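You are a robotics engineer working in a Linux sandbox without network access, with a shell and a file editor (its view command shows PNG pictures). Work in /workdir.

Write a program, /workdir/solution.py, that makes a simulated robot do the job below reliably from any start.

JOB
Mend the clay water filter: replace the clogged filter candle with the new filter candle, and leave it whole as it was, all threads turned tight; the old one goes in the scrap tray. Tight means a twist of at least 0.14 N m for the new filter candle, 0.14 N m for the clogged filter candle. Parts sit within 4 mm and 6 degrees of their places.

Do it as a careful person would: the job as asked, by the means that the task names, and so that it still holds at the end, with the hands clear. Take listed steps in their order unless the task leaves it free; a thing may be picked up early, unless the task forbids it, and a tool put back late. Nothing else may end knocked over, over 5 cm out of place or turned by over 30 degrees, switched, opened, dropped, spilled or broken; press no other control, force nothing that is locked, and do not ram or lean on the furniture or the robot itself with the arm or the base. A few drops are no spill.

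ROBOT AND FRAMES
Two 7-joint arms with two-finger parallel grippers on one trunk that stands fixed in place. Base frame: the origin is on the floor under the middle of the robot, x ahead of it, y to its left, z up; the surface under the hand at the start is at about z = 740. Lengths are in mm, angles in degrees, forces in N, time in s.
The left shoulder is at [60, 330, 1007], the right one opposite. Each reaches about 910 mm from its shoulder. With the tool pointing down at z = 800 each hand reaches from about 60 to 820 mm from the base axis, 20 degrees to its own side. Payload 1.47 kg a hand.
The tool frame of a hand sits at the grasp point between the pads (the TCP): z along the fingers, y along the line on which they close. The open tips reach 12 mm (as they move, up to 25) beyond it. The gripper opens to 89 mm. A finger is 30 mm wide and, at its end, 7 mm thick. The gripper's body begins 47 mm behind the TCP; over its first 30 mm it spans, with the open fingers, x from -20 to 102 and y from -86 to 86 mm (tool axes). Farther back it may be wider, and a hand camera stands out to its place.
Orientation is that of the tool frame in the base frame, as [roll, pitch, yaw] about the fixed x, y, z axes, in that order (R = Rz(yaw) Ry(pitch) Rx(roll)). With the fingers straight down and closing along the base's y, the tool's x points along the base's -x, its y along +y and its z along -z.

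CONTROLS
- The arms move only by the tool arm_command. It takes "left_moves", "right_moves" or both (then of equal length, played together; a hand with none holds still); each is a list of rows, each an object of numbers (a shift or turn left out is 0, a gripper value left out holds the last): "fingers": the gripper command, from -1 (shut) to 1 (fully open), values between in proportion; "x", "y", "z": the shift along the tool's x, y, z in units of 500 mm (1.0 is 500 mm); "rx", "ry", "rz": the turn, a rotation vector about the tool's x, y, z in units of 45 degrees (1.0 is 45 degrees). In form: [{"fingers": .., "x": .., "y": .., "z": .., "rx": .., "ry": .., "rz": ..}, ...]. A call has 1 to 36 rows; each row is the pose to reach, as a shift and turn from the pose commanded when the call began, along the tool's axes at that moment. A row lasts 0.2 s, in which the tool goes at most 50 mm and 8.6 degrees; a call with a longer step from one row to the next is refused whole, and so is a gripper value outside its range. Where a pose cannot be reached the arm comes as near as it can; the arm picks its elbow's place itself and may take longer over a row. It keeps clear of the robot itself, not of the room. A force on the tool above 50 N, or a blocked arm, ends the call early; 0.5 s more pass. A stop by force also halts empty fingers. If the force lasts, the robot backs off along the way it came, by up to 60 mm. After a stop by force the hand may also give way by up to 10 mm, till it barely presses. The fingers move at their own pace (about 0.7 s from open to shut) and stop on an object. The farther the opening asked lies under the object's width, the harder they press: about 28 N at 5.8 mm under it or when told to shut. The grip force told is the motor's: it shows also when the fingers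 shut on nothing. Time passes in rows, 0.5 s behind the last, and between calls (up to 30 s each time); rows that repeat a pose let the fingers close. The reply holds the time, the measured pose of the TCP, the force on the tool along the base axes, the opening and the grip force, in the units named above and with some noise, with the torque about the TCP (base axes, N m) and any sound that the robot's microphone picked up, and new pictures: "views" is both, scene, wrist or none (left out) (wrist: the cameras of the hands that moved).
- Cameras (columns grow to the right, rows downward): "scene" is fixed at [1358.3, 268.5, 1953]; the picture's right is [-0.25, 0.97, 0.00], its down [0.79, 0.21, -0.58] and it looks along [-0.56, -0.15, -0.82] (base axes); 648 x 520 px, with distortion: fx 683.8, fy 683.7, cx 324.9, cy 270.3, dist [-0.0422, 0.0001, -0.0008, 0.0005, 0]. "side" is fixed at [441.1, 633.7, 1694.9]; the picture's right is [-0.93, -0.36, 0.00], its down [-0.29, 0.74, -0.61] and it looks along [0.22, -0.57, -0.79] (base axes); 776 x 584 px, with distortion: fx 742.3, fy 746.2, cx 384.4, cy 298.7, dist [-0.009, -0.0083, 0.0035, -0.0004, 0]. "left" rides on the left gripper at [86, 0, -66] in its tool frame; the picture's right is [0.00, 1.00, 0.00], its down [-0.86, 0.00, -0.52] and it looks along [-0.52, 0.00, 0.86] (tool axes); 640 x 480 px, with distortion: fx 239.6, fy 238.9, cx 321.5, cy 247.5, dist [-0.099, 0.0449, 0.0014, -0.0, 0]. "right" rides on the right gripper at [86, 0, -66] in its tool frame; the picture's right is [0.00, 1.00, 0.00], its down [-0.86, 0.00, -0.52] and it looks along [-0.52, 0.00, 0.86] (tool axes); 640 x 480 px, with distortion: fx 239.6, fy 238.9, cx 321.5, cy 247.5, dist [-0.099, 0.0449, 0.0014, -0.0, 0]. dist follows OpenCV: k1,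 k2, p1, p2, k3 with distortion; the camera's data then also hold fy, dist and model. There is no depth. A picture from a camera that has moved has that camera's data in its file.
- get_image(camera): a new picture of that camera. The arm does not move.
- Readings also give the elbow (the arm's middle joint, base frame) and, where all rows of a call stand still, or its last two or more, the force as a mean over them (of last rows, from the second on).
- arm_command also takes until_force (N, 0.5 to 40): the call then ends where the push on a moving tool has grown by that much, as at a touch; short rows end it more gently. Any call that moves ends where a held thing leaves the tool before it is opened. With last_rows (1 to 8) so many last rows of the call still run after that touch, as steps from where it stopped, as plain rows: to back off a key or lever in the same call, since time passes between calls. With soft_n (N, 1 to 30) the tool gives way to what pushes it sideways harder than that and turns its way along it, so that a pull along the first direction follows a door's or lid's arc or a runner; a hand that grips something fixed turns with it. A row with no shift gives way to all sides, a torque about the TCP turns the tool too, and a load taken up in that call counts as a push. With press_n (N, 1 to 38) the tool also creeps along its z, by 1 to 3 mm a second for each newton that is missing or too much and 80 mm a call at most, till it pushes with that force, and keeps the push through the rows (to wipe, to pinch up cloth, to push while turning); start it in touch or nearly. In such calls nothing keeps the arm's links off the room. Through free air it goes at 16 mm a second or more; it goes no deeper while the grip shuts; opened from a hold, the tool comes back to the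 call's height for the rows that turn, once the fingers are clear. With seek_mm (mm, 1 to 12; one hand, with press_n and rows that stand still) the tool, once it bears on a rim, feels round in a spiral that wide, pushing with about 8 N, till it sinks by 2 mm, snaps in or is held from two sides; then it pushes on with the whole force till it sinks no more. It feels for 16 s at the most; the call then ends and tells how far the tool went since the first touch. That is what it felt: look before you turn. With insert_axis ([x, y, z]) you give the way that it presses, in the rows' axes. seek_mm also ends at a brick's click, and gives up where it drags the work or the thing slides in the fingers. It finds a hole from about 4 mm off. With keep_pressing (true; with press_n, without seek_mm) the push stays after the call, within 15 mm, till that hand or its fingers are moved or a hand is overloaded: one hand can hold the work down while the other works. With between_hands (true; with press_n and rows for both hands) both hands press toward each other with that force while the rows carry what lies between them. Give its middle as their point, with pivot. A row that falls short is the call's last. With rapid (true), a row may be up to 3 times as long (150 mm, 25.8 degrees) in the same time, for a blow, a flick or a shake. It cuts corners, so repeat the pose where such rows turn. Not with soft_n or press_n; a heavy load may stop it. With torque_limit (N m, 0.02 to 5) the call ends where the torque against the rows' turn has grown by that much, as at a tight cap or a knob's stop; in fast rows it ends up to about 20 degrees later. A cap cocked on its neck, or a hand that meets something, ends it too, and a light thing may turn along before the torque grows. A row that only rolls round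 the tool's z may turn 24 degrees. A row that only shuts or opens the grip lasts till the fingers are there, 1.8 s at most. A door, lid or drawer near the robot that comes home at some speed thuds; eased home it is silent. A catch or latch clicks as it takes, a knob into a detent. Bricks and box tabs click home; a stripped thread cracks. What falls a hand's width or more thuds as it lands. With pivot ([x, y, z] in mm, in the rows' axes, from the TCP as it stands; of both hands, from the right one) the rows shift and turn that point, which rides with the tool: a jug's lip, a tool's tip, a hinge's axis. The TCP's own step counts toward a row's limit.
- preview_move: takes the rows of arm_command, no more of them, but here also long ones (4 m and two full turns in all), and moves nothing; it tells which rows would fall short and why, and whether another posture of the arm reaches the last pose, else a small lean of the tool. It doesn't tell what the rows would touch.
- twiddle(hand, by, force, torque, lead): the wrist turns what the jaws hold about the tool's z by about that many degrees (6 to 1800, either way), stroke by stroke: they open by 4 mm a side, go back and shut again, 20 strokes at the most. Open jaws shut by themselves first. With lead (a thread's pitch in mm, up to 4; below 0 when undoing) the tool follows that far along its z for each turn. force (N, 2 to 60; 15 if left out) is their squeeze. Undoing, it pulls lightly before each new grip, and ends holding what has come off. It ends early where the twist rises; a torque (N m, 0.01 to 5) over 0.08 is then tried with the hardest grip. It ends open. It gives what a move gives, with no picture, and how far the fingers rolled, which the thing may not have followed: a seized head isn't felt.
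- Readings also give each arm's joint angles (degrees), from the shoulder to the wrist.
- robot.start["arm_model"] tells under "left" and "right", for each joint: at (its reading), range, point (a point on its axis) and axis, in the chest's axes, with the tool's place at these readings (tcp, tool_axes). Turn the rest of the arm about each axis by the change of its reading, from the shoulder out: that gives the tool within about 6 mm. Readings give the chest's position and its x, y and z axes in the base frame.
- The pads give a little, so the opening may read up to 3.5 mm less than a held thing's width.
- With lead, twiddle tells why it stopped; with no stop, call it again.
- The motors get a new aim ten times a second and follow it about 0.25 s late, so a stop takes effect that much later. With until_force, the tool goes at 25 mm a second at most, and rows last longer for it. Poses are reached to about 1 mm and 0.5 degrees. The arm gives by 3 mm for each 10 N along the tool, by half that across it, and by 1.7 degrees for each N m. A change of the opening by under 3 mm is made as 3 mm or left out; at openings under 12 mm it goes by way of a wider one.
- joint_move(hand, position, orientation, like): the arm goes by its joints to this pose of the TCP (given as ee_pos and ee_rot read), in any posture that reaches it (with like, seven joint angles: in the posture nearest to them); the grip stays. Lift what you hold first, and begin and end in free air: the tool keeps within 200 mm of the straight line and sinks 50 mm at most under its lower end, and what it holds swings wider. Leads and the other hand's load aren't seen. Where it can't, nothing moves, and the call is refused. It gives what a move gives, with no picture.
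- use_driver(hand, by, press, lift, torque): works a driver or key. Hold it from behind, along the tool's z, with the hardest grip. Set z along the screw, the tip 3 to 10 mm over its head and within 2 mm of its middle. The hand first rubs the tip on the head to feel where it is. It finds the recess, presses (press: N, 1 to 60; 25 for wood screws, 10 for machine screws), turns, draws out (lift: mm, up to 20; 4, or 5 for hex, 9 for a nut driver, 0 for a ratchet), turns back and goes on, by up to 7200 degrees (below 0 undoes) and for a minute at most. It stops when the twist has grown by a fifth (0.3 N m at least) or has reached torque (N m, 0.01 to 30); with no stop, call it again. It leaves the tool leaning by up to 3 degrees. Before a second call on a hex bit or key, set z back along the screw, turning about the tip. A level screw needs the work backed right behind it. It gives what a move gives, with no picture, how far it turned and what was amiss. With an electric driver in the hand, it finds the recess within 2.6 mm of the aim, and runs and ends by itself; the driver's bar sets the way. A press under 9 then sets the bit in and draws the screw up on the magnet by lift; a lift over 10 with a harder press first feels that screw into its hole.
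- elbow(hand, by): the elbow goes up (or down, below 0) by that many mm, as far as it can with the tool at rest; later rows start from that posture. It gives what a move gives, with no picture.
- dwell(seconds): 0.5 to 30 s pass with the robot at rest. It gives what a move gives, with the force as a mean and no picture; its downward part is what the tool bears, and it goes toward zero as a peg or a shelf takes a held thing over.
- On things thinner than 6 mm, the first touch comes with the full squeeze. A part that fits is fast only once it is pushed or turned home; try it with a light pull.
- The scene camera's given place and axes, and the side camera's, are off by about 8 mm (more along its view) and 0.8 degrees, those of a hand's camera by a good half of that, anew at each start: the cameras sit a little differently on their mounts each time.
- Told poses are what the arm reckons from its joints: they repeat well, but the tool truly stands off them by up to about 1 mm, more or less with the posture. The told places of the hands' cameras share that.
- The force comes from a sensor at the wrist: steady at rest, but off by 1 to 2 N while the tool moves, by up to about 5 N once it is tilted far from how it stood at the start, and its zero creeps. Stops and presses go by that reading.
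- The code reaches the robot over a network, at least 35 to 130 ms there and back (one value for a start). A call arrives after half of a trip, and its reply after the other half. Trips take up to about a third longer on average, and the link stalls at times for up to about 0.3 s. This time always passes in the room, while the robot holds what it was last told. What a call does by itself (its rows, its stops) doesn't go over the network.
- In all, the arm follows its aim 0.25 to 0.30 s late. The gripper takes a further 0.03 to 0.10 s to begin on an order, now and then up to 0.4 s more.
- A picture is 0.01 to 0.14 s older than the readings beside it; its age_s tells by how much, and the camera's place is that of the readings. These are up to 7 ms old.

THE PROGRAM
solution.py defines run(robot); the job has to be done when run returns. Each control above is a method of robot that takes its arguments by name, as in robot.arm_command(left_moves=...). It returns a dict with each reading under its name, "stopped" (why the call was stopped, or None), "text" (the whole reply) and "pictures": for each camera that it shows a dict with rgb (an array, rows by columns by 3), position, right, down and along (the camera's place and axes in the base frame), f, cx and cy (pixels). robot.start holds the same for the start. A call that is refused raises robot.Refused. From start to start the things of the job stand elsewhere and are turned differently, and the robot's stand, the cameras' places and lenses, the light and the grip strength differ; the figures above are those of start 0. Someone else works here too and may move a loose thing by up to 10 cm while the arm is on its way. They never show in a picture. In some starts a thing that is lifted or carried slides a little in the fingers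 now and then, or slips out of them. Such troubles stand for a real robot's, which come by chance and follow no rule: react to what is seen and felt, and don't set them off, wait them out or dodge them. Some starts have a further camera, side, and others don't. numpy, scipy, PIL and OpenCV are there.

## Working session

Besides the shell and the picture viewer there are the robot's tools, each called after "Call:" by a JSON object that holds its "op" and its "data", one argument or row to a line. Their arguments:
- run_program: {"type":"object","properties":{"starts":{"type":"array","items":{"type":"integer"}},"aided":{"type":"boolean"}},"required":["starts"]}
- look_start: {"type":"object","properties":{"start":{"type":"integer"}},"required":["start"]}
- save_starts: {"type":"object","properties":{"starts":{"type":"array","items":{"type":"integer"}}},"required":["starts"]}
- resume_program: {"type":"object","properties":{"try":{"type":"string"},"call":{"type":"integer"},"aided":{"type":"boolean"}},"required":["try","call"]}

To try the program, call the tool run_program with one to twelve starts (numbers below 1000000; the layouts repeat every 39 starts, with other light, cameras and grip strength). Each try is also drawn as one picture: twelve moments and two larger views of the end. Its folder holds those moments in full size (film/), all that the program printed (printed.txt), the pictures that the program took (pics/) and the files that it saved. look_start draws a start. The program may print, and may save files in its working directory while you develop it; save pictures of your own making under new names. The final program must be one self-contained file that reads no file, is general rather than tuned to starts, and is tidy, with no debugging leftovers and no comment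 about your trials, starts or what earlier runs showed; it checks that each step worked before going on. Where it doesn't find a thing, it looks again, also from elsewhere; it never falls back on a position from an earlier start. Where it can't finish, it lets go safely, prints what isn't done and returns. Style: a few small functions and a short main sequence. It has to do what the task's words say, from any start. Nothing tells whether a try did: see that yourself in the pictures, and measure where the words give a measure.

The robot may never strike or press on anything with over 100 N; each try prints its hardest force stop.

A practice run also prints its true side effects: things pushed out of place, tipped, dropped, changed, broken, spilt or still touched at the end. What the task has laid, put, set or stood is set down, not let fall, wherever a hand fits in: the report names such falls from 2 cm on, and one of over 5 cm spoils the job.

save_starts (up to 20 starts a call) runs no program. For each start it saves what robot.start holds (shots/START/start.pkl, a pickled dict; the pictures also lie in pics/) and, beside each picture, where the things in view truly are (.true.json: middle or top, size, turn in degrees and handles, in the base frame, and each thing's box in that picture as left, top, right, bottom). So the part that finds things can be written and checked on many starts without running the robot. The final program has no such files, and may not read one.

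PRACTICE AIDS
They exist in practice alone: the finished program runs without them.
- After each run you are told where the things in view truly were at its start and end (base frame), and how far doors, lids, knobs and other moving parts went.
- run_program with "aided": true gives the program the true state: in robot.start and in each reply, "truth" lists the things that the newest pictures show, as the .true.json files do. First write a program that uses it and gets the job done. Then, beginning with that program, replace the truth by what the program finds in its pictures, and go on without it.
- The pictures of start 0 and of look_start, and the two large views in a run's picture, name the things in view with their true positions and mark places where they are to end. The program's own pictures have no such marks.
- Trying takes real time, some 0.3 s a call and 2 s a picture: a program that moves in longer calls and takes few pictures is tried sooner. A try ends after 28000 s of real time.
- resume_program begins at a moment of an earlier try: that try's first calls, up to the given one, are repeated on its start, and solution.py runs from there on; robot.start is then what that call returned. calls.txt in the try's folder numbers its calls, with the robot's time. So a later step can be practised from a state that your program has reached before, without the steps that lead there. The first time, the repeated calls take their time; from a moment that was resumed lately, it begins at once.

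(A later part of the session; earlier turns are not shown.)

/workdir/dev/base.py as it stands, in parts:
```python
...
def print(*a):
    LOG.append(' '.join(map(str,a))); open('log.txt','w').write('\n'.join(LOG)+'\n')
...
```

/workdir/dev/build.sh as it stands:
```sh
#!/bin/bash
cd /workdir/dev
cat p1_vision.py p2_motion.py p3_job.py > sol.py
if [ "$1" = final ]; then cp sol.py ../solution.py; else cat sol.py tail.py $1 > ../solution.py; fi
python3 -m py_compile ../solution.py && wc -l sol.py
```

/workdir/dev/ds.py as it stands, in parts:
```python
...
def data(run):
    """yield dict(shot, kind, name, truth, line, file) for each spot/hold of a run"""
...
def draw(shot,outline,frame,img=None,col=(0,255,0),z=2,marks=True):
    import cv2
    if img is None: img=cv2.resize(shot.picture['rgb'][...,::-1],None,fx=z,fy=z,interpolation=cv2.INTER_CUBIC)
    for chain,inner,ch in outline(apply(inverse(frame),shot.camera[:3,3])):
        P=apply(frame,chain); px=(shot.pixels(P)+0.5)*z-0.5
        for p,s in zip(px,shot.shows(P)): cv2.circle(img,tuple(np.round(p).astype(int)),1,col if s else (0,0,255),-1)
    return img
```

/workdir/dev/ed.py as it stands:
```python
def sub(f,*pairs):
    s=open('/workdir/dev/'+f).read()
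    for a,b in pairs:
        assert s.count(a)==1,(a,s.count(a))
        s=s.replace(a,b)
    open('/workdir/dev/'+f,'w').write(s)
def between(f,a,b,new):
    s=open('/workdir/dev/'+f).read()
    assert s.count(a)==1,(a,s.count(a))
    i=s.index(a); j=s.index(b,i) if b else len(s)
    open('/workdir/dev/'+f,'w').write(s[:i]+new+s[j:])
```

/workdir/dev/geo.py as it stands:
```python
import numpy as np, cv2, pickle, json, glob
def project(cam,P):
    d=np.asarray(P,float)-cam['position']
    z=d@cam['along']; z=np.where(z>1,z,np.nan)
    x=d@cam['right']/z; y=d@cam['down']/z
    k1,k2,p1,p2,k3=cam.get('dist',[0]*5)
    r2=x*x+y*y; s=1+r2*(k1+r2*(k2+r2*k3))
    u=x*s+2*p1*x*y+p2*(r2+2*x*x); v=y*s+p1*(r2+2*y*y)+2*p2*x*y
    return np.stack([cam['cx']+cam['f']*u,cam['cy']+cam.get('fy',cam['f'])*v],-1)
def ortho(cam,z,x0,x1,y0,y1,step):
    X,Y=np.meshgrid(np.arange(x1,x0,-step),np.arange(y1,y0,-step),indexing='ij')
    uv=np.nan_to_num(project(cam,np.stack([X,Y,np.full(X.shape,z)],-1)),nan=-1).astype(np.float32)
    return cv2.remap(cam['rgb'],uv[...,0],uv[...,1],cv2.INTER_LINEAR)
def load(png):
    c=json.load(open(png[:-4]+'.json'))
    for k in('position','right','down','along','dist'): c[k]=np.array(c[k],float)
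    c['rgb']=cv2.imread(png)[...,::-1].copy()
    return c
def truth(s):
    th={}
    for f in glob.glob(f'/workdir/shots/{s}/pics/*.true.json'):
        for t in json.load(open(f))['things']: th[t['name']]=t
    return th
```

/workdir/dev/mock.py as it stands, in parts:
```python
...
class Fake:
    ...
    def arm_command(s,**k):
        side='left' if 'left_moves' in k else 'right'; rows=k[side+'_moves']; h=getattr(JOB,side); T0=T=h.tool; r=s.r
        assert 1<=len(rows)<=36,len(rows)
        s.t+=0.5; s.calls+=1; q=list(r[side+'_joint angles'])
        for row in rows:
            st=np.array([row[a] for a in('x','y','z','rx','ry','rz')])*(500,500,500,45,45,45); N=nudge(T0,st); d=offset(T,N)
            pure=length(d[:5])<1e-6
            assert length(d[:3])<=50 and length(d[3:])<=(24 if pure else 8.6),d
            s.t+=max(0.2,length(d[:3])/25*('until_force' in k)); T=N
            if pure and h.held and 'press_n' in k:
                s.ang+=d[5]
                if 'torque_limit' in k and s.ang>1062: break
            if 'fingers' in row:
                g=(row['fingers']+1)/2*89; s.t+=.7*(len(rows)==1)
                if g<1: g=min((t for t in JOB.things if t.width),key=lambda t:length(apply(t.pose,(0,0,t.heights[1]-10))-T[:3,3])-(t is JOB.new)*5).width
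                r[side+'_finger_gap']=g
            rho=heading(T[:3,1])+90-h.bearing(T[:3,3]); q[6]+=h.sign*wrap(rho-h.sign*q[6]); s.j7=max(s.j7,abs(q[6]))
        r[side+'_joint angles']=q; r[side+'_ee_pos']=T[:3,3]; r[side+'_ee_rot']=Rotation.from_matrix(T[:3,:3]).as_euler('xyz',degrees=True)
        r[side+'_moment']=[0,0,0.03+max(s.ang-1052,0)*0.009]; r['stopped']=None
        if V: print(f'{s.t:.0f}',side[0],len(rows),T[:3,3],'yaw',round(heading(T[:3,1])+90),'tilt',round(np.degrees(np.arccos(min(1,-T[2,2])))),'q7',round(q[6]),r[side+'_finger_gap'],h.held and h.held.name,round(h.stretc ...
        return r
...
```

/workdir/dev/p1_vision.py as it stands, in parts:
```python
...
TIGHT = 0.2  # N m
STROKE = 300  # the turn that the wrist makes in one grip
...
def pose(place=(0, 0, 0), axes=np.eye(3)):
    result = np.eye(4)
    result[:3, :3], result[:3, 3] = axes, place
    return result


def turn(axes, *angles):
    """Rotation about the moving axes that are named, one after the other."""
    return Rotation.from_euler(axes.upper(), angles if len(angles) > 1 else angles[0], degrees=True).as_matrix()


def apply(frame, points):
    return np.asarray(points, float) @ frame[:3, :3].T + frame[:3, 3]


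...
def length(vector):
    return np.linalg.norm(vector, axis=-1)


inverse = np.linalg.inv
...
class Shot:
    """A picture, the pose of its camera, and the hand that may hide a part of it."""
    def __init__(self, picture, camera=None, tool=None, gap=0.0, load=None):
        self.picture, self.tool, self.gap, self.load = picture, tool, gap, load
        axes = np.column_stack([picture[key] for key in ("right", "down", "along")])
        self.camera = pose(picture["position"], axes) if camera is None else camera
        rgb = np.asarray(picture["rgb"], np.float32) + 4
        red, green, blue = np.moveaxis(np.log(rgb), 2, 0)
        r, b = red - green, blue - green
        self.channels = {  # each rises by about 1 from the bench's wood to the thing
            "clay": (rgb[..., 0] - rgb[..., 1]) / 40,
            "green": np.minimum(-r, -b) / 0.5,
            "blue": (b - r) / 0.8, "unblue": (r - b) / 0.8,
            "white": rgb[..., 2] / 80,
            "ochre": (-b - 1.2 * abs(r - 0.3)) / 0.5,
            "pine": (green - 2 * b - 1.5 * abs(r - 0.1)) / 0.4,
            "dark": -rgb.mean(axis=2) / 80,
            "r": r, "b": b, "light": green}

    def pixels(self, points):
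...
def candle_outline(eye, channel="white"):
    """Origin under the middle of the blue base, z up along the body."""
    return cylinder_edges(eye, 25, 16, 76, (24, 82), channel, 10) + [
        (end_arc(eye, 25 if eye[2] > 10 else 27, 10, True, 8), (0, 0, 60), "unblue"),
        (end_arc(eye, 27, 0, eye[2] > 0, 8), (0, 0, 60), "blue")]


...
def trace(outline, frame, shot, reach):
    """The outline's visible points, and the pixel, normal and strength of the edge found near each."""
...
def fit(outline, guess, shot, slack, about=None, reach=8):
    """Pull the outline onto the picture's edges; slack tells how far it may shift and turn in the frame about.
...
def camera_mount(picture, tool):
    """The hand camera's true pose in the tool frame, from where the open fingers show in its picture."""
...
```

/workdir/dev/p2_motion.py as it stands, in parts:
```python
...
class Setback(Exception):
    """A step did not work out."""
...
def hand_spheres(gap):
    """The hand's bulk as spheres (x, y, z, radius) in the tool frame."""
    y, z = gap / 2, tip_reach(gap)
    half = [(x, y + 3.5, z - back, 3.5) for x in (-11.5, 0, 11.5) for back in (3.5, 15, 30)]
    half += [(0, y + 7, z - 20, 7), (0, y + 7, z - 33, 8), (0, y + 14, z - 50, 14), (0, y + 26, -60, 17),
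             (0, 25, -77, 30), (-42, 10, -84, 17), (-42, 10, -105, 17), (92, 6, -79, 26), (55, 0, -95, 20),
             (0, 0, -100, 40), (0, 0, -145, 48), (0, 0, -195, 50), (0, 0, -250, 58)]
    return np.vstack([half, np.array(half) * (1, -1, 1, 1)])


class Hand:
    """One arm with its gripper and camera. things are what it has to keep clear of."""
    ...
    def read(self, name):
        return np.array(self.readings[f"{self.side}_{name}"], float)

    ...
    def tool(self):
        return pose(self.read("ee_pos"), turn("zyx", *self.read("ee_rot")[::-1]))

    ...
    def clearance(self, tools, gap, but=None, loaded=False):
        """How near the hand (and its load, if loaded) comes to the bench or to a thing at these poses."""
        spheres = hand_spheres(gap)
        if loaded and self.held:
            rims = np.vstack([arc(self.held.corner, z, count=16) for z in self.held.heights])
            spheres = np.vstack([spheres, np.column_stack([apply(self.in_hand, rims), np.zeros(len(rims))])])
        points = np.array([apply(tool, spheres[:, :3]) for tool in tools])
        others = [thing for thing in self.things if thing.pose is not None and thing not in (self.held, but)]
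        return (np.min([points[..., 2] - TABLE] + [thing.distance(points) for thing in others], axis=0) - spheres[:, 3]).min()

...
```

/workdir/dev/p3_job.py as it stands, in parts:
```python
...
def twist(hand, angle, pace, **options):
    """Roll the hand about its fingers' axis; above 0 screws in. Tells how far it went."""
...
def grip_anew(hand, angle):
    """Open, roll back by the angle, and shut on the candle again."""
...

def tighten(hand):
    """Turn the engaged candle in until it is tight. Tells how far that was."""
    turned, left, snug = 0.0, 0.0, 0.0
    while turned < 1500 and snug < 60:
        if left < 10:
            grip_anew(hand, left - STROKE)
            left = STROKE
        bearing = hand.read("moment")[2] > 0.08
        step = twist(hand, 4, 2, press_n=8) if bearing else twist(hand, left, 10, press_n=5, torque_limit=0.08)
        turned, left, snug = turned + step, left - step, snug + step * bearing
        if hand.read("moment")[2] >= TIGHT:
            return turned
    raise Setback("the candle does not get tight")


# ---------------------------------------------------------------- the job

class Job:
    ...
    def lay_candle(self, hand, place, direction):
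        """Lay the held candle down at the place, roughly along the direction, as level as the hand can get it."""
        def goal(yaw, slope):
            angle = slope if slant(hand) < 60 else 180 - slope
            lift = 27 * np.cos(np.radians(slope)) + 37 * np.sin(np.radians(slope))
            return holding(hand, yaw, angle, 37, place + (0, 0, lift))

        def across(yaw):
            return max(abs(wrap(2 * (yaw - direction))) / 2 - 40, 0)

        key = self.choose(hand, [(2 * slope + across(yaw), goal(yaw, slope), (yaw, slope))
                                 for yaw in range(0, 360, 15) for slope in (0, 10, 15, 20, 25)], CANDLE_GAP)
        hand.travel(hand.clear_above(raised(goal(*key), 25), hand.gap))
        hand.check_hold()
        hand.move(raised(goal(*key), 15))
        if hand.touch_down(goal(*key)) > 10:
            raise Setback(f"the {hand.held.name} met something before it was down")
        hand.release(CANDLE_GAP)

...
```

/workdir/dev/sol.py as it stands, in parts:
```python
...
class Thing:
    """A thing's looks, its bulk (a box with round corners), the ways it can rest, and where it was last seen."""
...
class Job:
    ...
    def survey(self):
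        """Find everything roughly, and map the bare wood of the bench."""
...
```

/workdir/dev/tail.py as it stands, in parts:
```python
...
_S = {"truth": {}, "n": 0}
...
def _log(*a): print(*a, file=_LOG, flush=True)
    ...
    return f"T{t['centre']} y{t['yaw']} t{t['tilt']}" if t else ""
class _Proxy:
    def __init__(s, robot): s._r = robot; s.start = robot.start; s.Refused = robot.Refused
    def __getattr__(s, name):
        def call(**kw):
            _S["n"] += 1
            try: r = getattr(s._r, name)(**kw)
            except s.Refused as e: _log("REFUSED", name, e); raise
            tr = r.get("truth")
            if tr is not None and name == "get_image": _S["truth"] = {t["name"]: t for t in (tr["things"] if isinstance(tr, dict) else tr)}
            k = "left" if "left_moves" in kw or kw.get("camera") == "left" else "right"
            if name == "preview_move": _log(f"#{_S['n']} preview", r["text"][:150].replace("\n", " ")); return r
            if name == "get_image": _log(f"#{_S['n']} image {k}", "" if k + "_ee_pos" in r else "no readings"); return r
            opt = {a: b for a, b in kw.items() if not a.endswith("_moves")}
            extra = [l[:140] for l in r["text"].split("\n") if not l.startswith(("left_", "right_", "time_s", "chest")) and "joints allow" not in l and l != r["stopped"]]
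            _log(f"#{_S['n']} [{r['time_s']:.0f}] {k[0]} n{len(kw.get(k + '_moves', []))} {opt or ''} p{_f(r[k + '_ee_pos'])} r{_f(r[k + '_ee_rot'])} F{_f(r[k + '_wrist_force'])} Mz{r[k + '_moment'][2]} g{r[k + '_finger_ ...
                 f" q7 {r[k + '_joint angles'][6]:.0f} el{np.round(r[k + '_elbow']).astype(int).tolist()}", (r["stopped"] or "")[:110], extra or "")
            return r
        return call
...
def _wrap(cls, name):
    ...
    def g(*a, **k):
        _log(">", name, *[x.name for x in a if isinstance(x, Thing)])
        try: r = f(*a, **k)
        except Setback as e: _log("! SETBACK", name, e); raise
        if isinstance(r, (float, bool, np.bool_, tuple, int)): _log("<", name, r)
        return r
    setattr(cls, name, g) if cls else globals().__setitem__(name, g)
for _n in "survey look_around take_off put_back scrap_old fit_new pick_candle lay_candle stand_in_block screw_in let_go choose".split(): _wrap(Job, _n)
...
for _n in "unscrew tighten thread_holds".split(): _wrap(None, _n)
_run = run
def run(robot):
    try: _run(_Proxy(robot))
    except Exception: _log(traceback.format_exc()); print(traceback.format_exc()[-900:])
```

```bash
cd /workdir/dev; python3 - <<'E'
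from ed import *
sub('p1_vision.py',("16, 76, (24, 82)","16, 76, (23.4, 83)"))
sub('p2_motion.py',("(0, 0, -195, 50), (0, 0, -250, 58)]","(0, 0, -195, 50)] + [(x, 35, -247, 48) for x in (-76, 0, 76)]"))
between('p3_job.py','def tighten(hand):','# ---------------------------------------------------------------- the job','''def tighten(hand):
    """Turn the engaged candle in, in small steps once it bears, until it is tight. Tells how far that was."""
    turned, left, snug, bearing = 0.0, 0.0, 0.0, False
    while turned < 1500 and snug < 45:
        if left < 10:
            grip_anew(hand, left - STROKE)
            left = STROKE
        step = twist(hand, 3, 1.6, press_n=10) if bearing else twist(hand, left, 10, press_n=5, torque_limit=0.08)
        turned, left, snug = turned + step, left - step, snug + step * bearing
        torque = hand.read("moment")[2]
        if bearing and torque >= TIGHT:
            return turned
        bearing = torque > 0.08 or bool(hand.readings["stopped"])
    raise Setback("the candle does not get tight")


''')
sub('p3_job.py',("for slope in (0, 10, 15, 20, 25)]","for slope in (0, 10, 15, 20, 25, 30)]"))
sub('tail.py',("""            _S["n"] += 1
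""","""            _S["n"] += 1
            if _S.get("t", 0) > _CAP or _S.get("setbacks", 0) > _MAXSET: raise _Stop()
"""),
("""            tr = r.get("truth")
""","""            tr = r.get("truth"); _S["t"] = r.get("time_s", _S.get("t", 0))
"""),
("class _Proxy:","_CAP, _MAXSET = 620, 4\nclass _Stop(Exception): pass\nclass _Proxy:"),
("""        except Setback as e: _log("! SETBACK", name, e); raise
""","""        except Setback as e:
            if not getattr(e, "seen", 0): e.seen = 1; _S["setbacks"] = _S.get("setbacks", 0) + 1; _log("! SETBACK", name, e)
            raise
"""),
("""_run = run
""","""_init = Hand.__init__
def _init2(self, *a):
    _init(self, *a); _log("MOUNT", self.side[0], *np.round(self.mount.ravel(), 5), *np.round(self.tool.ravel(), 5))
Hand.__init__ = _init2
_run = run
"""),
("""    except Exception: _log""","""    except _Stop: _log("CAPPED"); print("CAPPED")
    except Exception: _log"""),
(""" el{np.round(r[k + '_elbow']).astype(int).tolist()}\"""",""" q{np.round(r[k + '_joint angles'][:6]).astype(int).tolist()}\""""),
("""and "joints allow" not in l""","""and "joints allow" not in l and "so far" not in l"""))
E
./build.sh; python3 mock.py 2>&1 | tail -45 | cut -c1-150
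```

```text
936 sol.py
19 The filter is mended.
     291 139 32 j7 163 ['l:clo y270 t70 s401', 'r:new y120 t70 s469', 'l:new y-52 t0 s523']
20 Setback: there is no room to put the new candle down.
The filter is mended.
     365 168 42 j7 175 ['r:clo y60 t70 s453', 'r:new y150 t0 s553', 'r:new y150 t10 s491', 'r:new y90 t70 s467', 'r:new y1 t0 s611']
21 Setback: there is no room to put the new candle down.
The filter is mended.
     364 169 42 j7 173 ['r:clo y60 t70 s389', 'r:new y150 t0 s576', 'r:new y150 t10 s523', 'r:new y100 t70 s478', 'r:new y-2 t0 s547']
22 Setback: there is no room to put the new candle down.
The filter is mended.
     328 154 38 j7 172 ['r:clo y60 t70 s456', 'r:new y165 t0 s579', 'r:new y80 t70 s450', 'r:new y1 t0 s611']
23 The filter is mended.
     301 140 32 j7 150 ['l:clo y-90 t70 s381', 'r:new y120 t70 s477', 'r:new y9 t0 s548']
24 The filter is mended.
     304 140 32 j7 165 ['l:clo y60 t70 s382', 'r:new y120 t70 s485', 'r:new y9 t0 s548']
25 Setback: there is no room to put the new candle down.
The filter is mended.
     335 154 38 j7 175 ['r:clo y60 t70 s423', 'r:new y180 t0 s534', 'r:new y100 t70 s460', 'r:new y3 t0 s567']
26 The filter is mended.
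     302 140 32 j7 176 ['l:clo y60 t70 s382', 'r:new y90 t70 s453', 'r:new y9 t0 s548']
27 Setback: there is no room to put the new candle down.
The filter is mended.
     332 154 38 j7 179 ['r:clo y60 t70 s423', 'r:new y165 t10 s499', 'r:new y100 t70 s460', 'r:new y3 t0 s567']
28 The filter is mended.
     290 139 32 j7 166 ['l:clo y-75 t70 s404', 'r:new y110 t70 s480', 'l:new y-45 t0 s547']
29 The filter is mended.
     298 141 32 j7 154 ['l:clo y60 t70 s344', 'r:new y120 t70 s469', 'l:new y-52 t0 s523']
30 The filter is mended.
     293 137 32 j7 151 ['l:clo y60 t70 s382', 'r:new y120 t70 s482', 'r:new y9 t0 s548']
31 The filter is mended.
     296 139 32 j7 161 ['l:clo y60 t70 s383', 'r:new y120 t70 s479', 'r:new y9 t0 s548']
32 Setback: there is no room to put the new candle down.
The filter is mended.
     330 156 38 j7 160 ['l:clo y60 t70 s378', 'r:new y195 t10 s470', 'r:new y110 t70 s481', 'l:new y-50 t0 s567']
33 The filter is mended.
     302 139 32 j7 161 ['r:clo y60 t70 s455', 'r:new y90 t70 s463', 'r:new y1 t0 s611']
34 The filter is mended.
     301 139 32 j7 158 ['r:clo y60 t70 s422', 'r:new y90 t70 s473', 'r:new y3 t0 s567']
35 Setback: there is no room to put the new candle down.
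The filter is mended.
     339 155 38 j7 179 ['r:clo y60 t70 s423', 'r:new y165 t10 s565', 'r:new y90 t70 s485', 'r:new y-3 t0 s593']
36 The filter is mended.
     300 140 32 j7 157 ['r:clo y45 t70 s434', 'r:new y90 t70 s484', 'r:new y-3 t0 s593']
38 The filter is mended.
     331 154 36 j7 178 ['l:clo y-90 t70 s427', 'r:new y-15 t0 s498', 'r:new y110 t70 s488', 'r:new y7 t0 s590']
```

```bash
cd /workdir/dev; python3 - <<'E'
from ed import *
sub('p2_motion.py',("(0, 0, -195, 50)] + [(x, 35, -247, 48) for x in (-76, 0, 76)]","(0, 0, -195, 50), (0, 0, -250, 58)]"),
("""        spheres = hand_spheres(gap)
""","""        spheres = hand_spheres(gap)
        if any((tool[:3, 2] @ turn("z", self.bearing(tool[:3, 3])))[0] > 0.45 for tool in tools):
            spheres = np.vstack([spheres, (-76, -35, -247, 48), (-76, 35, -247, 48)])  # the wrist hangs under the hand
"""))
E
./build.sh; python3 mock.py 2>&1 | grep -v "^ " | grep -v "mended" | cut -c1-150
```

```text
938 sol.py
/workdir/dev/sol.py:466: UserWarning: Gimbal lock detected. Setting third angle to zero since it is not possible to uniquely determine all angles.
/workdir/dev/sol.py:459: UserWarning: Gimbal lock detected. Setting third angle to zero since it is not possible to uniquely determine all angles.
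11 Setback: the tray is nowhere to be seen.
Setback: the filter is nowhere to be seen.
Setback: the filter is nowhere to be seen.
Setback: the filter is nowhere to be seen.
Not done: find the things, take off the lid, take out the sieve, scrap the clogged candle, screw in the new candle, put back the sieve, put back the l
13 Setback: the tray is nowhere to be seen.
Setback: the filter is nowhere to be seen.
Setback: the block is nowhere to be seen.
Setback: the block is nowhere to be seen.
Not done: find the things, take off the lid, take out the sieve, scrap the clogged candle, screw in the new candle, put back the sieve, put back the l
```

```bash
cd /workdir/dev; cat mock.py | head -60; cat > t13.py <<'E'
from ds import *
import cv2, sol
from geo import truth
ims=[]
for s in (11,13):
    d=pickle.load(open(f'/workdir/shots/{s}/start.pkl','rb')); tr=truth(s)['scrap tray']
    for side in('left','right'):
        T=pose(d[side+'_ee_pos'],turn('zyx',*d[side+'_ee_rot'][::-1])); sh=Shot(d['pictures'][side],T@camera_mount(d['pictures'][side],T),T,88.7)
        p=pose((*tr['centre'][:2],740),turn('z',tr['yaw']))
        q,share=fit(tray_outline,p,sh,(10,10,.5,.3,.3,10)); print(s,side,share,(q-p)[:3,3],tr['centre'])
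        ims.append(draw(sh,tray_outline,q,z=1))
cv2.imwrite('z.png',np.vstack([np.hstack(ims[:2]),np.hstack(ims[2:4])]))
E
python3 t13.py
```

```text
import pickle,time,sys
import sol
from sol import *
from geo import truth
np.set_printoptions(precision=1,suppress=True,linewidth=170)
V=len(sys.argv)>1
class Fake:
    class Refused(Exception): pass
    def __init__(s,n):
        s.start=pickle.load(open(f'/workdir/shots/{n}/start.pkl','rb')); s.r=dict(s.start); s.t=0; s.calls=0; s.pics=0; s.ang=1080; s.j7=0
    def get_image(s,camera): s.pics+=1; return s.r
    def preview_move(s,**k): return {}
    def arm_command(s,**k):
        side='left' if 'left_moves' in k else 'right'; rows=k[side+'_moves']; h=getattr(JOB,side); T0=T=h.tool; r=s.r
        assert 1<=len(rows)<=36,len(rows)
        s.t+=0.5; s.calls+=1; q=list(r[side+'_joint angles'])
        for row in rows:
            st=np.array([row[a] for a in('x','y','z','rx','ry','rz')])*(500,500,500,45,45,45); N=nudge(T0,st); d=offset(T,N)
            pure=length(d[:5])<1e-6
            assert length(d[:3])<=50 and length(d[3:])<=(24 if pure else 8.6),d
            s.t+=max(0.2,length(d[:3])/25*('until_force' in k)); T=N
            if pure and h.held and 'press_n' in k:
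                s.ang+=d[5]
                if 'torque_limit' in k and s.ang>1062: break
            if 'fingers' in row:
                g=(row['fingers']+1)/2*89; s.t+=.7*(len(rows)==1)
                if g<1: g=min((t for t in JOB.things if t.width),key=lambda t:length(apply(t.pose,(0,0,t.heights[1]-10))-T[:3,3])-(t is JOB.new)*5).width
                r[side+'_finger_gap']=g
            rho=heading(T[:3,1])+90-h.bearing(T[:3,3]); q[6]+=h.sign*wrap(rho-h.sign*q[6]); s.j7=max(s.j7,abs(q[6]))
        r[side+'_joint angles']=q; r[side+'_ee_pos']=T[:3,3]; r[side+'_ee_rot']=Rotation.from_matrix(T[:3,:3]).as_euler('xyz',degrees=True)
        r[side+'_moment']=[0,0,0.03+max(s.ang-1052,0)*0.009]; r['stopped']=None
        if V: print(f'{s.t:.0f}',side[0],len(rows),T[:3,3],'yaw',round(heading(T[:3,1])+90),'tilt',round(np.degrees(np.arccos(min(1,-T[2,2])))),'q7',round(q[6]),r[side+'_finger_gap'],h.held and h.held.name,round(h.stretch(T)))
        return r
init=Job.__init__; sv=Job.survey; spot=Thing.spot; shot=Hand.look; rel=Hand.release
def i2(s,r):
    global JOB; init(s,r); JOB=s
def sv2(s):
    Thing.spot=spot; Hand.look=shot; sv(s); Thing.spot=lambda *a:True; Hand.look=lambda h:h.robot.get_image(h.side)
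    j=truth(N)['clay lid']['centre']
    for t in(s.jar,s.lid,s.sieve,s.old): t.pose[:2,3]=j[:2]
def td(h,goal): h.move(goal,2.5,until_force=3); return 0.
def rel2(h,*a):
    t=h.held; INFO.append(f'{h.side[0]}:{t.name[:3]} y{heading(h.tool[:3,1])+90:.0f} t{np.degrees(np.arccos(min(1,-h.tool[2,2]))):.0f} s{h.stretch(h.tool):.0f}') if t.corner<30 else 0
    rel(h,*a)
    if t is JOB.old: t.pose=pose(t.middle*(1,1,0)+(0,0,770),turn('zy',heading(t.pose[:3,2]),91.4))@pose((0,0,-37))
def th(h):
    h.play([np.zeros(6)]*2)
    if h.robot.ang<=0: h.robot.ang=0; return False
    return True
Job.__init__=i2; Job.survey=sv2; Hand.touch_down=td; Hand.check_hold=lambda h:h.look(); Hand.release=rel2; sol.thread_holds=th
for N in ([int(sys.argv[1])] if V else [n for n in range(39) if n!=37]):
    INFO=[]; f=Fake(N); print(N,end=' '); run(f); print('    ',round(f.t),f.calls,f.pics,'j7',round(f.j7),INFO)
11 left 0.5 [ 1.45 -0.96 -0.02] [465.0, 270.0, 754.0]
11 right 0.5 [ 0.82 -2.   -0.02] [465.0, 270.0, 754.0]
13 left 0.5 [ 1.95  0.84 -0.03] [465.0, 220.0, 754.0]
13 right 0.5 [ 1.94 -2.39 -0.02] [465.0, 220.0, 754.0]
```

View /workdir/dev/z.png

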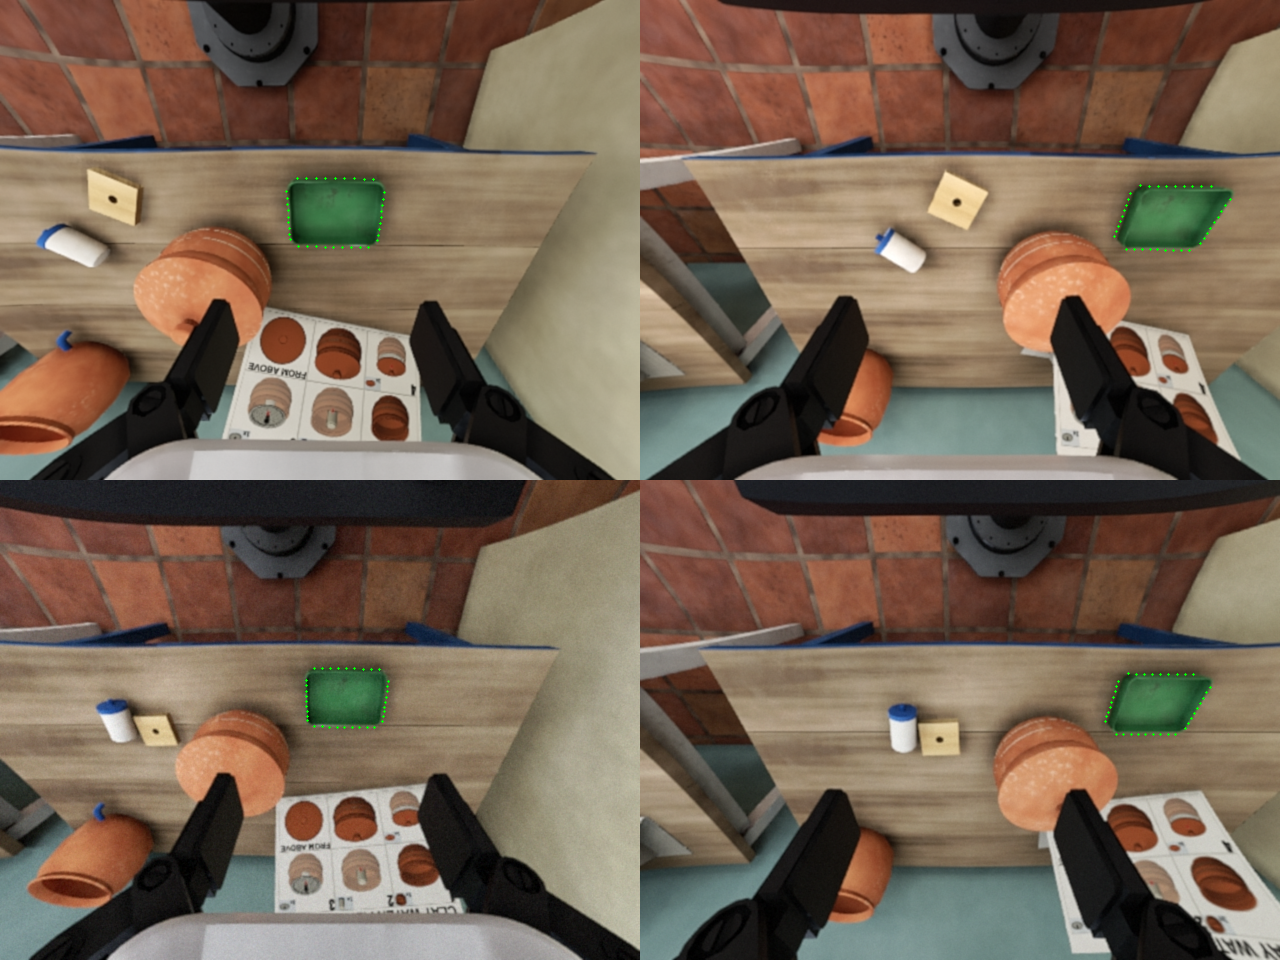

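```bash
cd /workdir/dev; cat > t13.py <<'E'
from ds import *
import cv2, sol
from geo import truth
def resid(out,p,sh,n):
    row=[]
    for k in range(n):
        m=trace(lambda eye:[out(eye)[k]],p,sh,5)
        if len(m)==0: row.append(np.nan); continue
        e=((m[:,3:5]-sh.pixels(apply(p,m[:,:3])))*m[:,5:7]).sum(1)
        row.append(np.median(e*apply(inverse(sh.camera),apply(p,m[:,:3]))[:,2]/240))
    return np.round(row,1)
for s in (0,3,11,13):
    d=pickle.load(open(f'/workdir/shots/{s}/start.pkl','rb')); tr=truth(s)['scrap tray']
    for side in('left','right'):
        T=pose(d[side+'_ee_pos'],turn('zyx',*d[side+'_ee_rot'][::-1])); sh=Shot(d['pictures'][side],T@camera_mount(d['pictures'][side],T),T,88.7)
        p=pose((*tr['centre'][:2],740),turn('z',tr['yaw'])); print(s,side,resid(tray_outline,p,sh,4),apply(inverse(p),sh.camera[:3,3]).round())
for run in sorted(glob.glob('/workdir/runs/009_start[023]')):
  for d in data(run):
    if d['name']=='tray' and d['n']>2:
        sh=d['shot'](); p=pose(d['truth']-(0,0,14),turn('z',d['yaw'])); print(resid(tray_outline,p,sh,4),apply(inverse(p),sh.camera[:3,3]).round())
print(tr)
E
python3 t13.py
```

```text
0 left [-0.5 -2.2 -1.9 -2.5] [  -3. -168.  382.]
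0 right [-2.  -2.8 -2.9 -1.3] [ 379. -190.  389.]
3 left [-2.8  0.6 -2.  -2.3] [  61. -229.  444.]
3 right [-4.8 -1.  -3.4 -1.4] [ 325. -243.  457.]
11 left [-1.  -2.8 -1.5 -3.3] [  21. -167.  407.]
11 right [-1.7 -4.2 -0.9 -3.6] [ 391. -177.  412.]
13 left [-2.3 -1.1 -1.9 -2.3] [  48. -203.  469.]
13 right [-2.1 -3.2 -1.8 -2.4] [ 387. -195.  430.]
[ 0.5 -2.6 -0.9 -0.1] [-51.  52. 212.]
[ 0.  -2.5 -0.7  0.2] [-49.  55. 204.]
[ 0.1 -2.8 -1.2  0.1] [-47.  53. 210.]
[-0.3 -2.5 -0.4  0.1] [-51.  51. 211.]
{'name': 'scrap tray', 'centre': [465.0, 220.0, 754.0], 'size': [160.0, 120.0, 28.0], 'yaw': -90.0, 'tilt': 0, 'foot_top_z': [740.0, 768.0], 'box': [305, 188, 388, 246]}
```

```bash
cd /workdir/dev; python3 - <<'E'
from ed import *
sub('p1_vision.py',('"green": np.minimum(-r, -b) / 0.5,','"green": (rgb[..., 1] - rgb[..., [0, 2]].max(-1)) / 45,'))
E
./build.sh; python3 t13.py; cat > t14.py <<'E'
from ds import *
import sol
from geo import truth
class R:
    def __init__(s,n): s.start=pickle.load(open(f'/workdir/shots/{n}/start.pkl','rb'))
    def get_image(s,camera): return s.start
sf=sol.fit; sp=Thing.spot; out={}
def f2(*a,**k):
    r=sf(*a,**k); SH.append(r[1]); return r
def sp2(t,*a,**k):
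    global SH; SH=[]; ok=sp(t,*a,**k); ROW[t.name]=max(SH); return ok
sol.fit=f2; Thing.spot=sp2; Job.look_around=lambda s,h,t:print('LOOK',t.name); Job.use=lambda s,h:h
A=[]
for n in range(40):
    SH=[]; ROW={}; j=Job(R(n)); j.survey(); tr=truth(n)
    e=[length((t.middle-tr[k]['centre'])[:2]) if t.pose is not None and k in tr else -1 for t,k in((j.jar,'clay lid'),(j.tray,'scrap tray'),(j.block,'candle block'),(j.new,'new filter candle'))]
    A.append(list(ROW.values())+e)
A=np.array(A); print(A.min(0),A.mean(0),A.max(0),sep='\n'); print([(n,a) for n,a in enumerate(A) if a[:4].min()<0.6 or a[4:].max()>9])
E
python3 t14.py
```

```text
938 sol.py
0 left [-0.3  0.8 -1.8 -1.1] [  -3. -168.  382.]
0 right [-1.3 -2.3 -2.9  0.2] [ 379. -190.  389.]
3 left [-2.5  2.8 -1.8 -1.1] [  61. -229.  444.]
3 right [-3.7 -0.3 -3.4 -0.4] [ 325. -243.  457.]
11 left [-0.5  0.4 -1.4 -1.8] [  21. -167.  407.]
11 right [-0.9 -3.4 -1.2 -2. ] [ 391. -177.  412.]
13 left [-1.5  1.8 -2.1 -0.5] [  48. -203.  469.]
13 right [-1.3 -2.6 -2.  -1.1] [ 387. -195.  430.]
[ 0.3 -1.  -0.2 -0.3] [-51.  52. 212.]
[-0.1 -0.7 -0.2 -0.1] [-49.  55. 204.]
[-0.1 -0.9 -0.3 -0.2] [-47.  53. 210.]
[-0.4 -0.8 -0.2 -0.3] [-51.  51. 211.]
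{'name': 'scrap tray', 'centre': [465.0, 220.0, 754.0], 'size': [160.0, 120.0, 28.0], 'yaw': -90.0, 'tilt': 0, 'foot_top_z': [740.0, 768.0], 'box': [305, 188, 388, 246]}
[ 0.61  0.75  0.61  0.78  2.32 -1.   -1.    0.1 ]
[0.81 0.96 0.92 0.94 4.46 2.65 1.52 2.39]
[0.95 1.   1.   1.   8.7  5.   5.51 6.34]
[]
```

Call:
{"op": "run_program", "data": {
  "starts": [1,4,5,6,7,8,9,10,11,12,13,14],
  "aided": true
}}

```text
start 1: the program ran to its end; ended at 346 s after 195 calls; force stops 0; side effects: none; picture: runs/010_start1/film.png
truly, at the start (base frame, mm): clay lid middle [580.0, 0.0, 903.0], turned -90.0 degrees; new filter candle middle [510.0, -263.0, 766.0], turned 27.0 degrees; scrap top [465.0, 220.0, 744.0], turned -90.0 degrees; scrap tray middle [465.0, 220.0, 754.0], turned -90.0 degrees; candle block middle [470.0, -190.0, 749.0], turned -90.0 degrees; upper filter jar middle [580.0, 0.0, 808.0], turned -90.0 degrees
truly, at the end (base frame, mm): clay lid middle [581.0, 0.0, 903.0], turned -92.0 degrees; new filter candle middle [580.0, 0.0, 809.0], turned 97.0 degrees; clogged filter candle middle [466.0, 223.0, 770.0], turned -27.0 degrees; scrap top [465.0, 220.0, 744.0], turned -90.0 degrees; scrap tray middle [465.0, 220.0, 754.0], turned -90.0 degrees; candle block middle [470.0, -190.0, 749.0], turned -90.0 degrees
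The filter is mended.

start 4: the program ran to its end; ended at 346 s after 190 calls; force stops 0; side effects: none; picture: runs/010_start4/film.png
truly, at the start (base frame, mm): clay lid middle [630.0, 0.0, 903.0], turned -90.0 degrees; new filter candle middle [508.0, -319.0, 766.0], turned -111.0 degrees; scrap top [515.0, 220.0, 744.0], turned -90.0 degrees; candle block middle [530.0, -212.0, 749.0], turned -116.0 degrees; scrap tray middle [515.0, 220.0, 754.0], turned -90.0 degrees; upper filter jar middle [630.0, 0.0, 808.0], turned -90.0 degrees
truly, at the end (base frame, mm): clay lid middle [632.0, 0.0, 903.0], turned -90.0 degrees; new filter candle middle [631.0, 1.0, 809.0], turned 5.0 degrees; clogged filter candle middle [519.0, 225.0, 770.0], turned -29.0 degrees; scrap top [515.0, 220.0, 744.0], turned -90.0 degrees; scrap tray middle [515.0, 220.0, 754.0], turned -90.0 degrees; candle block middle [530.0, -212.0, 749.0], turned -116.0 degrees
The filter is mended.

start 5: the program ran to its end; ended at 338 s after 188 calls; force stops 0; side effects: none; picture: runs/010_start5/film.png
truly, at the start (base frame, mm): clay lid middle [580.0, 0.0, 903.0], turned -90.0 degrees; new filter candle middle [440.0, -304.0, 766.0], turned -107.0 degrees; scrap top [465.0, 220.0, 744.0], turned -90.0 degrees; scrap tray middle [465.0, 220.0, 754.0], turned -90.0 degrees; candle block middle [470.0, -190.0, 749.0], turned -90.0 degrees; upper filter jar middle [580.0, 0.0, 808.0], turned -90.0 degrees
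truly, at the end (base frame, mm): clay lid middle [582.0, 1.0, 903.0], turned -90.0 degrees; new filter candle middle [581.0, 1.0, 809.0], turned 139.0 degrees; clogged filter candle middle [469.0, 229.0, 770.0], turned -27.0 degrees; scrap top [465.0, 220.0, 744.0], turned -90.0 degrees; scrap tray middle [465.0, 220.0, 754.0], turned -90.0 degrees; candle block middle [470.0, -190.0, 749.0], turned -90.0 degrees
The filter is mended.

start 6: the program ran to its end; ended at 285 s after 176 calls; force stops 0; side effects: none; picture: runs/010_start6/film.png
truly, at the start (base frame, mm): clay lid middle [630.0, 0.0, 903.0], turned -90.0 degrees; new filter candle middle [639.0, -251.0, 766.0], turned 115.0 degrees; scrap top [515.0, 220.0, 744.0], turned -90.0 degrees; scrap tray middle [515.0, 220.0, 754.0], turned -90.0 degrees; candle block middle [520.0, -190.0, 749.0], turned -90.0 degrees
truly, at the end (base frame, mm): filter sieve middle [711.0, 220.0, 757.0], turned -92.0 degrees; clay lid middle [702.0, 439.0, 775.0], turned -90.0 degrees; new filter candle middle [521.0, -190.0, 795.0], turned -79.0 degrees; clogged filter candle middle [518.0, 227.0, 770.0], turned -27.0 degrees; scrap top [515.0, 220.0, 744.0], turned -90.0 degrees; scrap tray middle [515.0, 220.0, 754.0], turned -90.0 degrees; candle block middle [520.0, -190.0, 749.0], turned -90.0 degrees
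Setback: the new candle does not stay in sight.
Setback: the new candle does not stay in sight.
Setback: the new candle does not stay in sight.
Setback: the new candle does not stay in sight.
Not done: screw in the new candle, put back the sieve, put back the lid.

start 7: the program ran to its end; ended at 332 s after 186 calls; force stops 0; side effects: none; picture: runs/010_start7/film.png
truly, at the start (base frame, mm): clay lid middle [580.0, 50.0, 903.0], turned -90.0 degrees; new filter candle middle [461.0, -258.0, 766.0], turned 79.0 degrees; scrap top [465.0, 270.0, 744.0], turned -90.0 degrees; scrap tray middle [465.0, 270.0, 754.0], turned -90.0 degrees; upper filter jar middle [580.0, 50.0, 808.0], turned -90.0 degrees; candle block middle [470.0, -140.0, 749.0], turned -90.0 degrees
truly, at the end (base frame, mm): clay lid middle [581.0, 51.0, 903.0], turned -90.0 degrees; new filter candle middle [580.0, 51.0, 809.0], turned 120.0 degrees; clogged filter candle middle [455.0, 266.0, 770.0], turned 179.0 degrees; scrap top [465.0, 270.0, 744.0], turned -90.0 degrees; scrap tray middle [465.0, 270.0, 754.0], turned -90.0 degrees; candle block middle [470.0, -140.0, 749.0], turned -90.0 degrees; upper filter jar middle [580.0, 51.0, 808.0], turned -90.0 degrees
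The filter is mended.

start 8: the program ran to its end; ended at 360 s after 207 calls; force stops 0; side effects: none; picture: runs/010_start8/film.png
truly, at the start (base frame, mm): clay lid middle [580.0, -50.0, 903.0], turned -90.0 degrees; new filter candle middle [588.0, -227.0, 766.0], turned -30.0 degrees; scrap top [465.0, 170.0, 744.0], turned -90.0 degrees; candle block middle [470.0, -240.0, 749.0], turned -90.0 degrees; upper filter jar middle [580.0, -50.0, 808.0], turned -90.0 degrees; scrap tray middle [465.0, 170.0, 754.0], turned -90.0 degrees
truly, at the end (base frame, mm): clay lid middle [582.0, -50.0, 903.0], turned -87.0 degrees; new filter candle middle [579.0, -50.0, 809.0], turned 108.0 degrees; clogged filter candle middle [460.0, 177.0, 770.0], turned -29.0 degrees; scrap top [465.0, 170.0, 744.0], turned -90.0 degrees; candle block middle [470.0, -240.0, 749.0], turned -90.0 degrees; scrap tray middle [465.0, 170.0, 754.0], turned -90.0 degrees; upper filter jar middle [579.0, -50.0, 808.0], turned -90.0 degrees
Setback: the lid met something before it was down.
Setback: the lid slipped out of the fingers.
The filter is mended.

start 9: the program ran to its end; ended at 359 s after 208 calls; force stops 0; side effects: none; picture: runs/010_start9/film.png
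truly, at the start (base frame, mm): clay lid middle [580.0, 50.0, 903.0], turned -90.0 degrees; new filter candle middle [501.0, -271.0, 766.0], turned -53.0 degrees; scrap top [465.0, 270.0, 744.0], turned -90.0 degrees; scrap tray middle [465.0, 270.0, 754.0], turned -90.0 degrees; upper filter jar middle [580.0, 50.0, 808.0], turned -90.0 degrees
truly, at the end (base frame, mm): clay lid middle [580.0, 50.0, 903.0], turned -91.0 degrees; new filter candle middle [579.0, 50.0, 809.0], turned -10.0 degrees; clogged filter candle middle [462.0, 263.0, 770.0], turned 178.0 degrees; scrap top [465.0, 270.0, 744.0], turned -90.0 degrees; scrap tray middle [465.0, 270.0, 754.0], turned -90.0 degrees; candle block middle [574.0, -187.0, 749.0], turned -52.0 degrees; upper filter jar middle [579.0, 50.0, 808.0], turned -90.0 degrees
Setback: the lid slipped out of the fingers.
Setback: the lid slipped out of the fingers.
The filter is mended.

start 10: the program ran to its end; ended at 390 s after 210 calls; force stops 0; side effects: none; picture: runs/010_start10/film.png
truly, at the start (base frame, mm): clay lid middle [580.0, 0.0, 903.0], turned -90.0 degrees; new filter candle middle [499.0, -241.0, 766.0], turned -93.0 degrees; scrap top [465.0, 220.0, 744.0], turned -90.0 degrees; candle block middle [605.0, -222.0, 749.0], turned -84.0 degrees; upper filter jar middle [580.0, 0.0, 808.0], turned -90.0 degrees; scrap tray middle [465.0, 220.0, 754.0], turned -90.0 degrees
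truly, at the end (base frame, mm): clay lid middle [581.0, 0.0, 903.0], turned -91.0 degrees; new filter candle middle [580.0, 0.0, 809.0], turned 19.0 degrees; clogged filter candle middle [469.0, 225.0, 770.0], turned -28.0 degrees; scrap top [465.0, 220.0, 744.0], turned -90.0 degrees; scrap tray middle [465.0, 220.0, 754.0], turned -90.0 degrees; candle block middle [605.0, -222.0, 749.0], turned -84.0 degrees
Setback: the new candle slipped out of the fingers.
The filter is mended.

start 11: the program ran to its end; ended at 362 s after 198 calls; force stops 0; side effects: none; picture: runs/010_start11/film.png
truly, at the start (base frame, mm): clay lid middle [580.0, 50.0, 903.0], turned -90.0 degrees; new filter candle middle [529.0, -241.0, 766.0], turned -49.0 degrees; scrap top [465.0, 270.0, 744.0], turned -90.0 degrees; scrap tray middle [465.0, 270.0, 754.0], turned -90.0 degrees; candle block middle [437.0, -129.0, 749.0], turned -116.0 degrees; upper filter jar middle [580.0, 50.0, 808.0], turned -90.0 degrees
truly, at the end (base frame, mm): clay lid middle [582.0, 50.0, 903.0], turned -91.0 degrees; new filter candle middle [580.0, 51.0, 809.0], turned -57.0 degrees; clogged filter candle middle [462.0, 266.0, 770.0], turned 164.0 degrees; scrap top [465.0, 270.0, 744.0], turned -90.0 degrees; scrap tray middle [465.0, 270.0, 754.0], turned -90.0 degrees; candle block middle [437.0, -129.0, 749.0], turned -116.0 degrees; upper filter jar middle [580.0, 51.0, 808.0], turned -90.0 degrees
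Setback: the lid slipped out of the fingers.
The filter is mended.

start 12: the program ran to its end; ended at 355 s after 193 calls; force stops 0; side effects: none; picture: runs/010_start12/film.png
truly, at the start (base frame, mm): clay lid middle [580.0, 0.0, 903.0], turned -90.0 degrees; new filter candle middle [553.0, -271.0, 766.0], turned 6.0 degrees; scrap top [465.0, 220.0, 744.0], turned -90.0 degrees; candle block middle [470.0, -190.0, 749.0], turned -90.0 degrees; scrap tray middle [465.0, 220.0, 754.0], turned -90.0 degrees; upper filter jar middle [580.0, 0.0, 808.0], turned -90.0 degrees
truly, at the end (base frame, mm): clay lid middle [583.0, 0.0, 903.0], turned -90.0 degrees; new filter candle middle [581.0, 1.0, 809.0], turned 113.0 degrees; clogged filter candle middle [468.0, 226.0, 770.0], turned -27.0 degrees; scrap top [465.0, 220.0, 744.0], turned -90.0 degrees; scrap tray middle [465.0, 220.0, 754.0], turned -90.0 degrees; candle block middle [470.0, -190.0, 749.0], turned -90.0 degrees
The filter is mended.

start 13: the program ran to its end; ended at 332 s after 184 calls; force stops 0; side effects: none; picture: runs/010_start13/film.png
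truly, at the start (base frame, mm): clay lid middle [580.0, 0.0, 903.0], turned -90.0 degrees; new filter candle middle [511.0, -282.0, 766.0], turned -86.0 degrees; scrap top [465.0, 220.0, 744.0], turned -90.0 degrees; scrap tray middle [465.0, 220.0, 754.0], turned -90.0 degrees; candle block middle [548.0, -212.0, 749.0], turned -88.0 degrees; upper filter jar middle [580.0, 0.0, 808.0], turned -90.0 degrees
truly, at the end (base frame, mm): clay lid middle [581.0, 0.0, 903.0], turned -90.0 degrees; new filter candle middle [580.0, 0.0, 809.0], turned 92.0 degrees; clogged filter candle middle [467.0, 223.0, 770.0], turned -27.0 degrees; scrap top [465.0, 220.0, 744.0], turned -90.0 degrees; scrap tray middle [465.0, 220.0, 754.0], turned -90.0 degrees; candle block middle [548.0, -213.0, 749.0], turned -88.0 degrees
The filter is mended.

start 14: the program ran to its end; ended at 354 s after 195 calls; force stops 0; side effects: none; picture: runs/010_start14/film.png
truly, at the start (base frame, mm): clay lid middle [630.0, 50.0, 903.0], turned -90.0 degrees; new filter candle middle [507.0, -239.0, 766.0], turned 176.0 degrees; scrap top [515.0, 270.0, 744.0], turned -90.0 degrees; candle block middle [520.0, -140.0, 749.0], turned -90.0 degrees; upper filter jar middle [630.0, 50.0, 808.0], turned -90.0 degrees
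truly, at the end (base frame, mm): clay lid middle [632.0, 49.0, 903.0], turned -89.0 degrees; new filter candle middle [630.0, 50.0, 809.0], turned 118.0 degrees; clogged filter candle middle [514.0, 265.0, 770.0], turned 179.0 degrees; scrap top [515.0, 270.0, 744.0], turned -90.0 degrees; scrap tray middle [515.0, 270.0, 754.0], turned -90.0 degrees; candle block middle [520.0, -140.0, 749.0], turned -90.0 degrees
The filter is mended.
```

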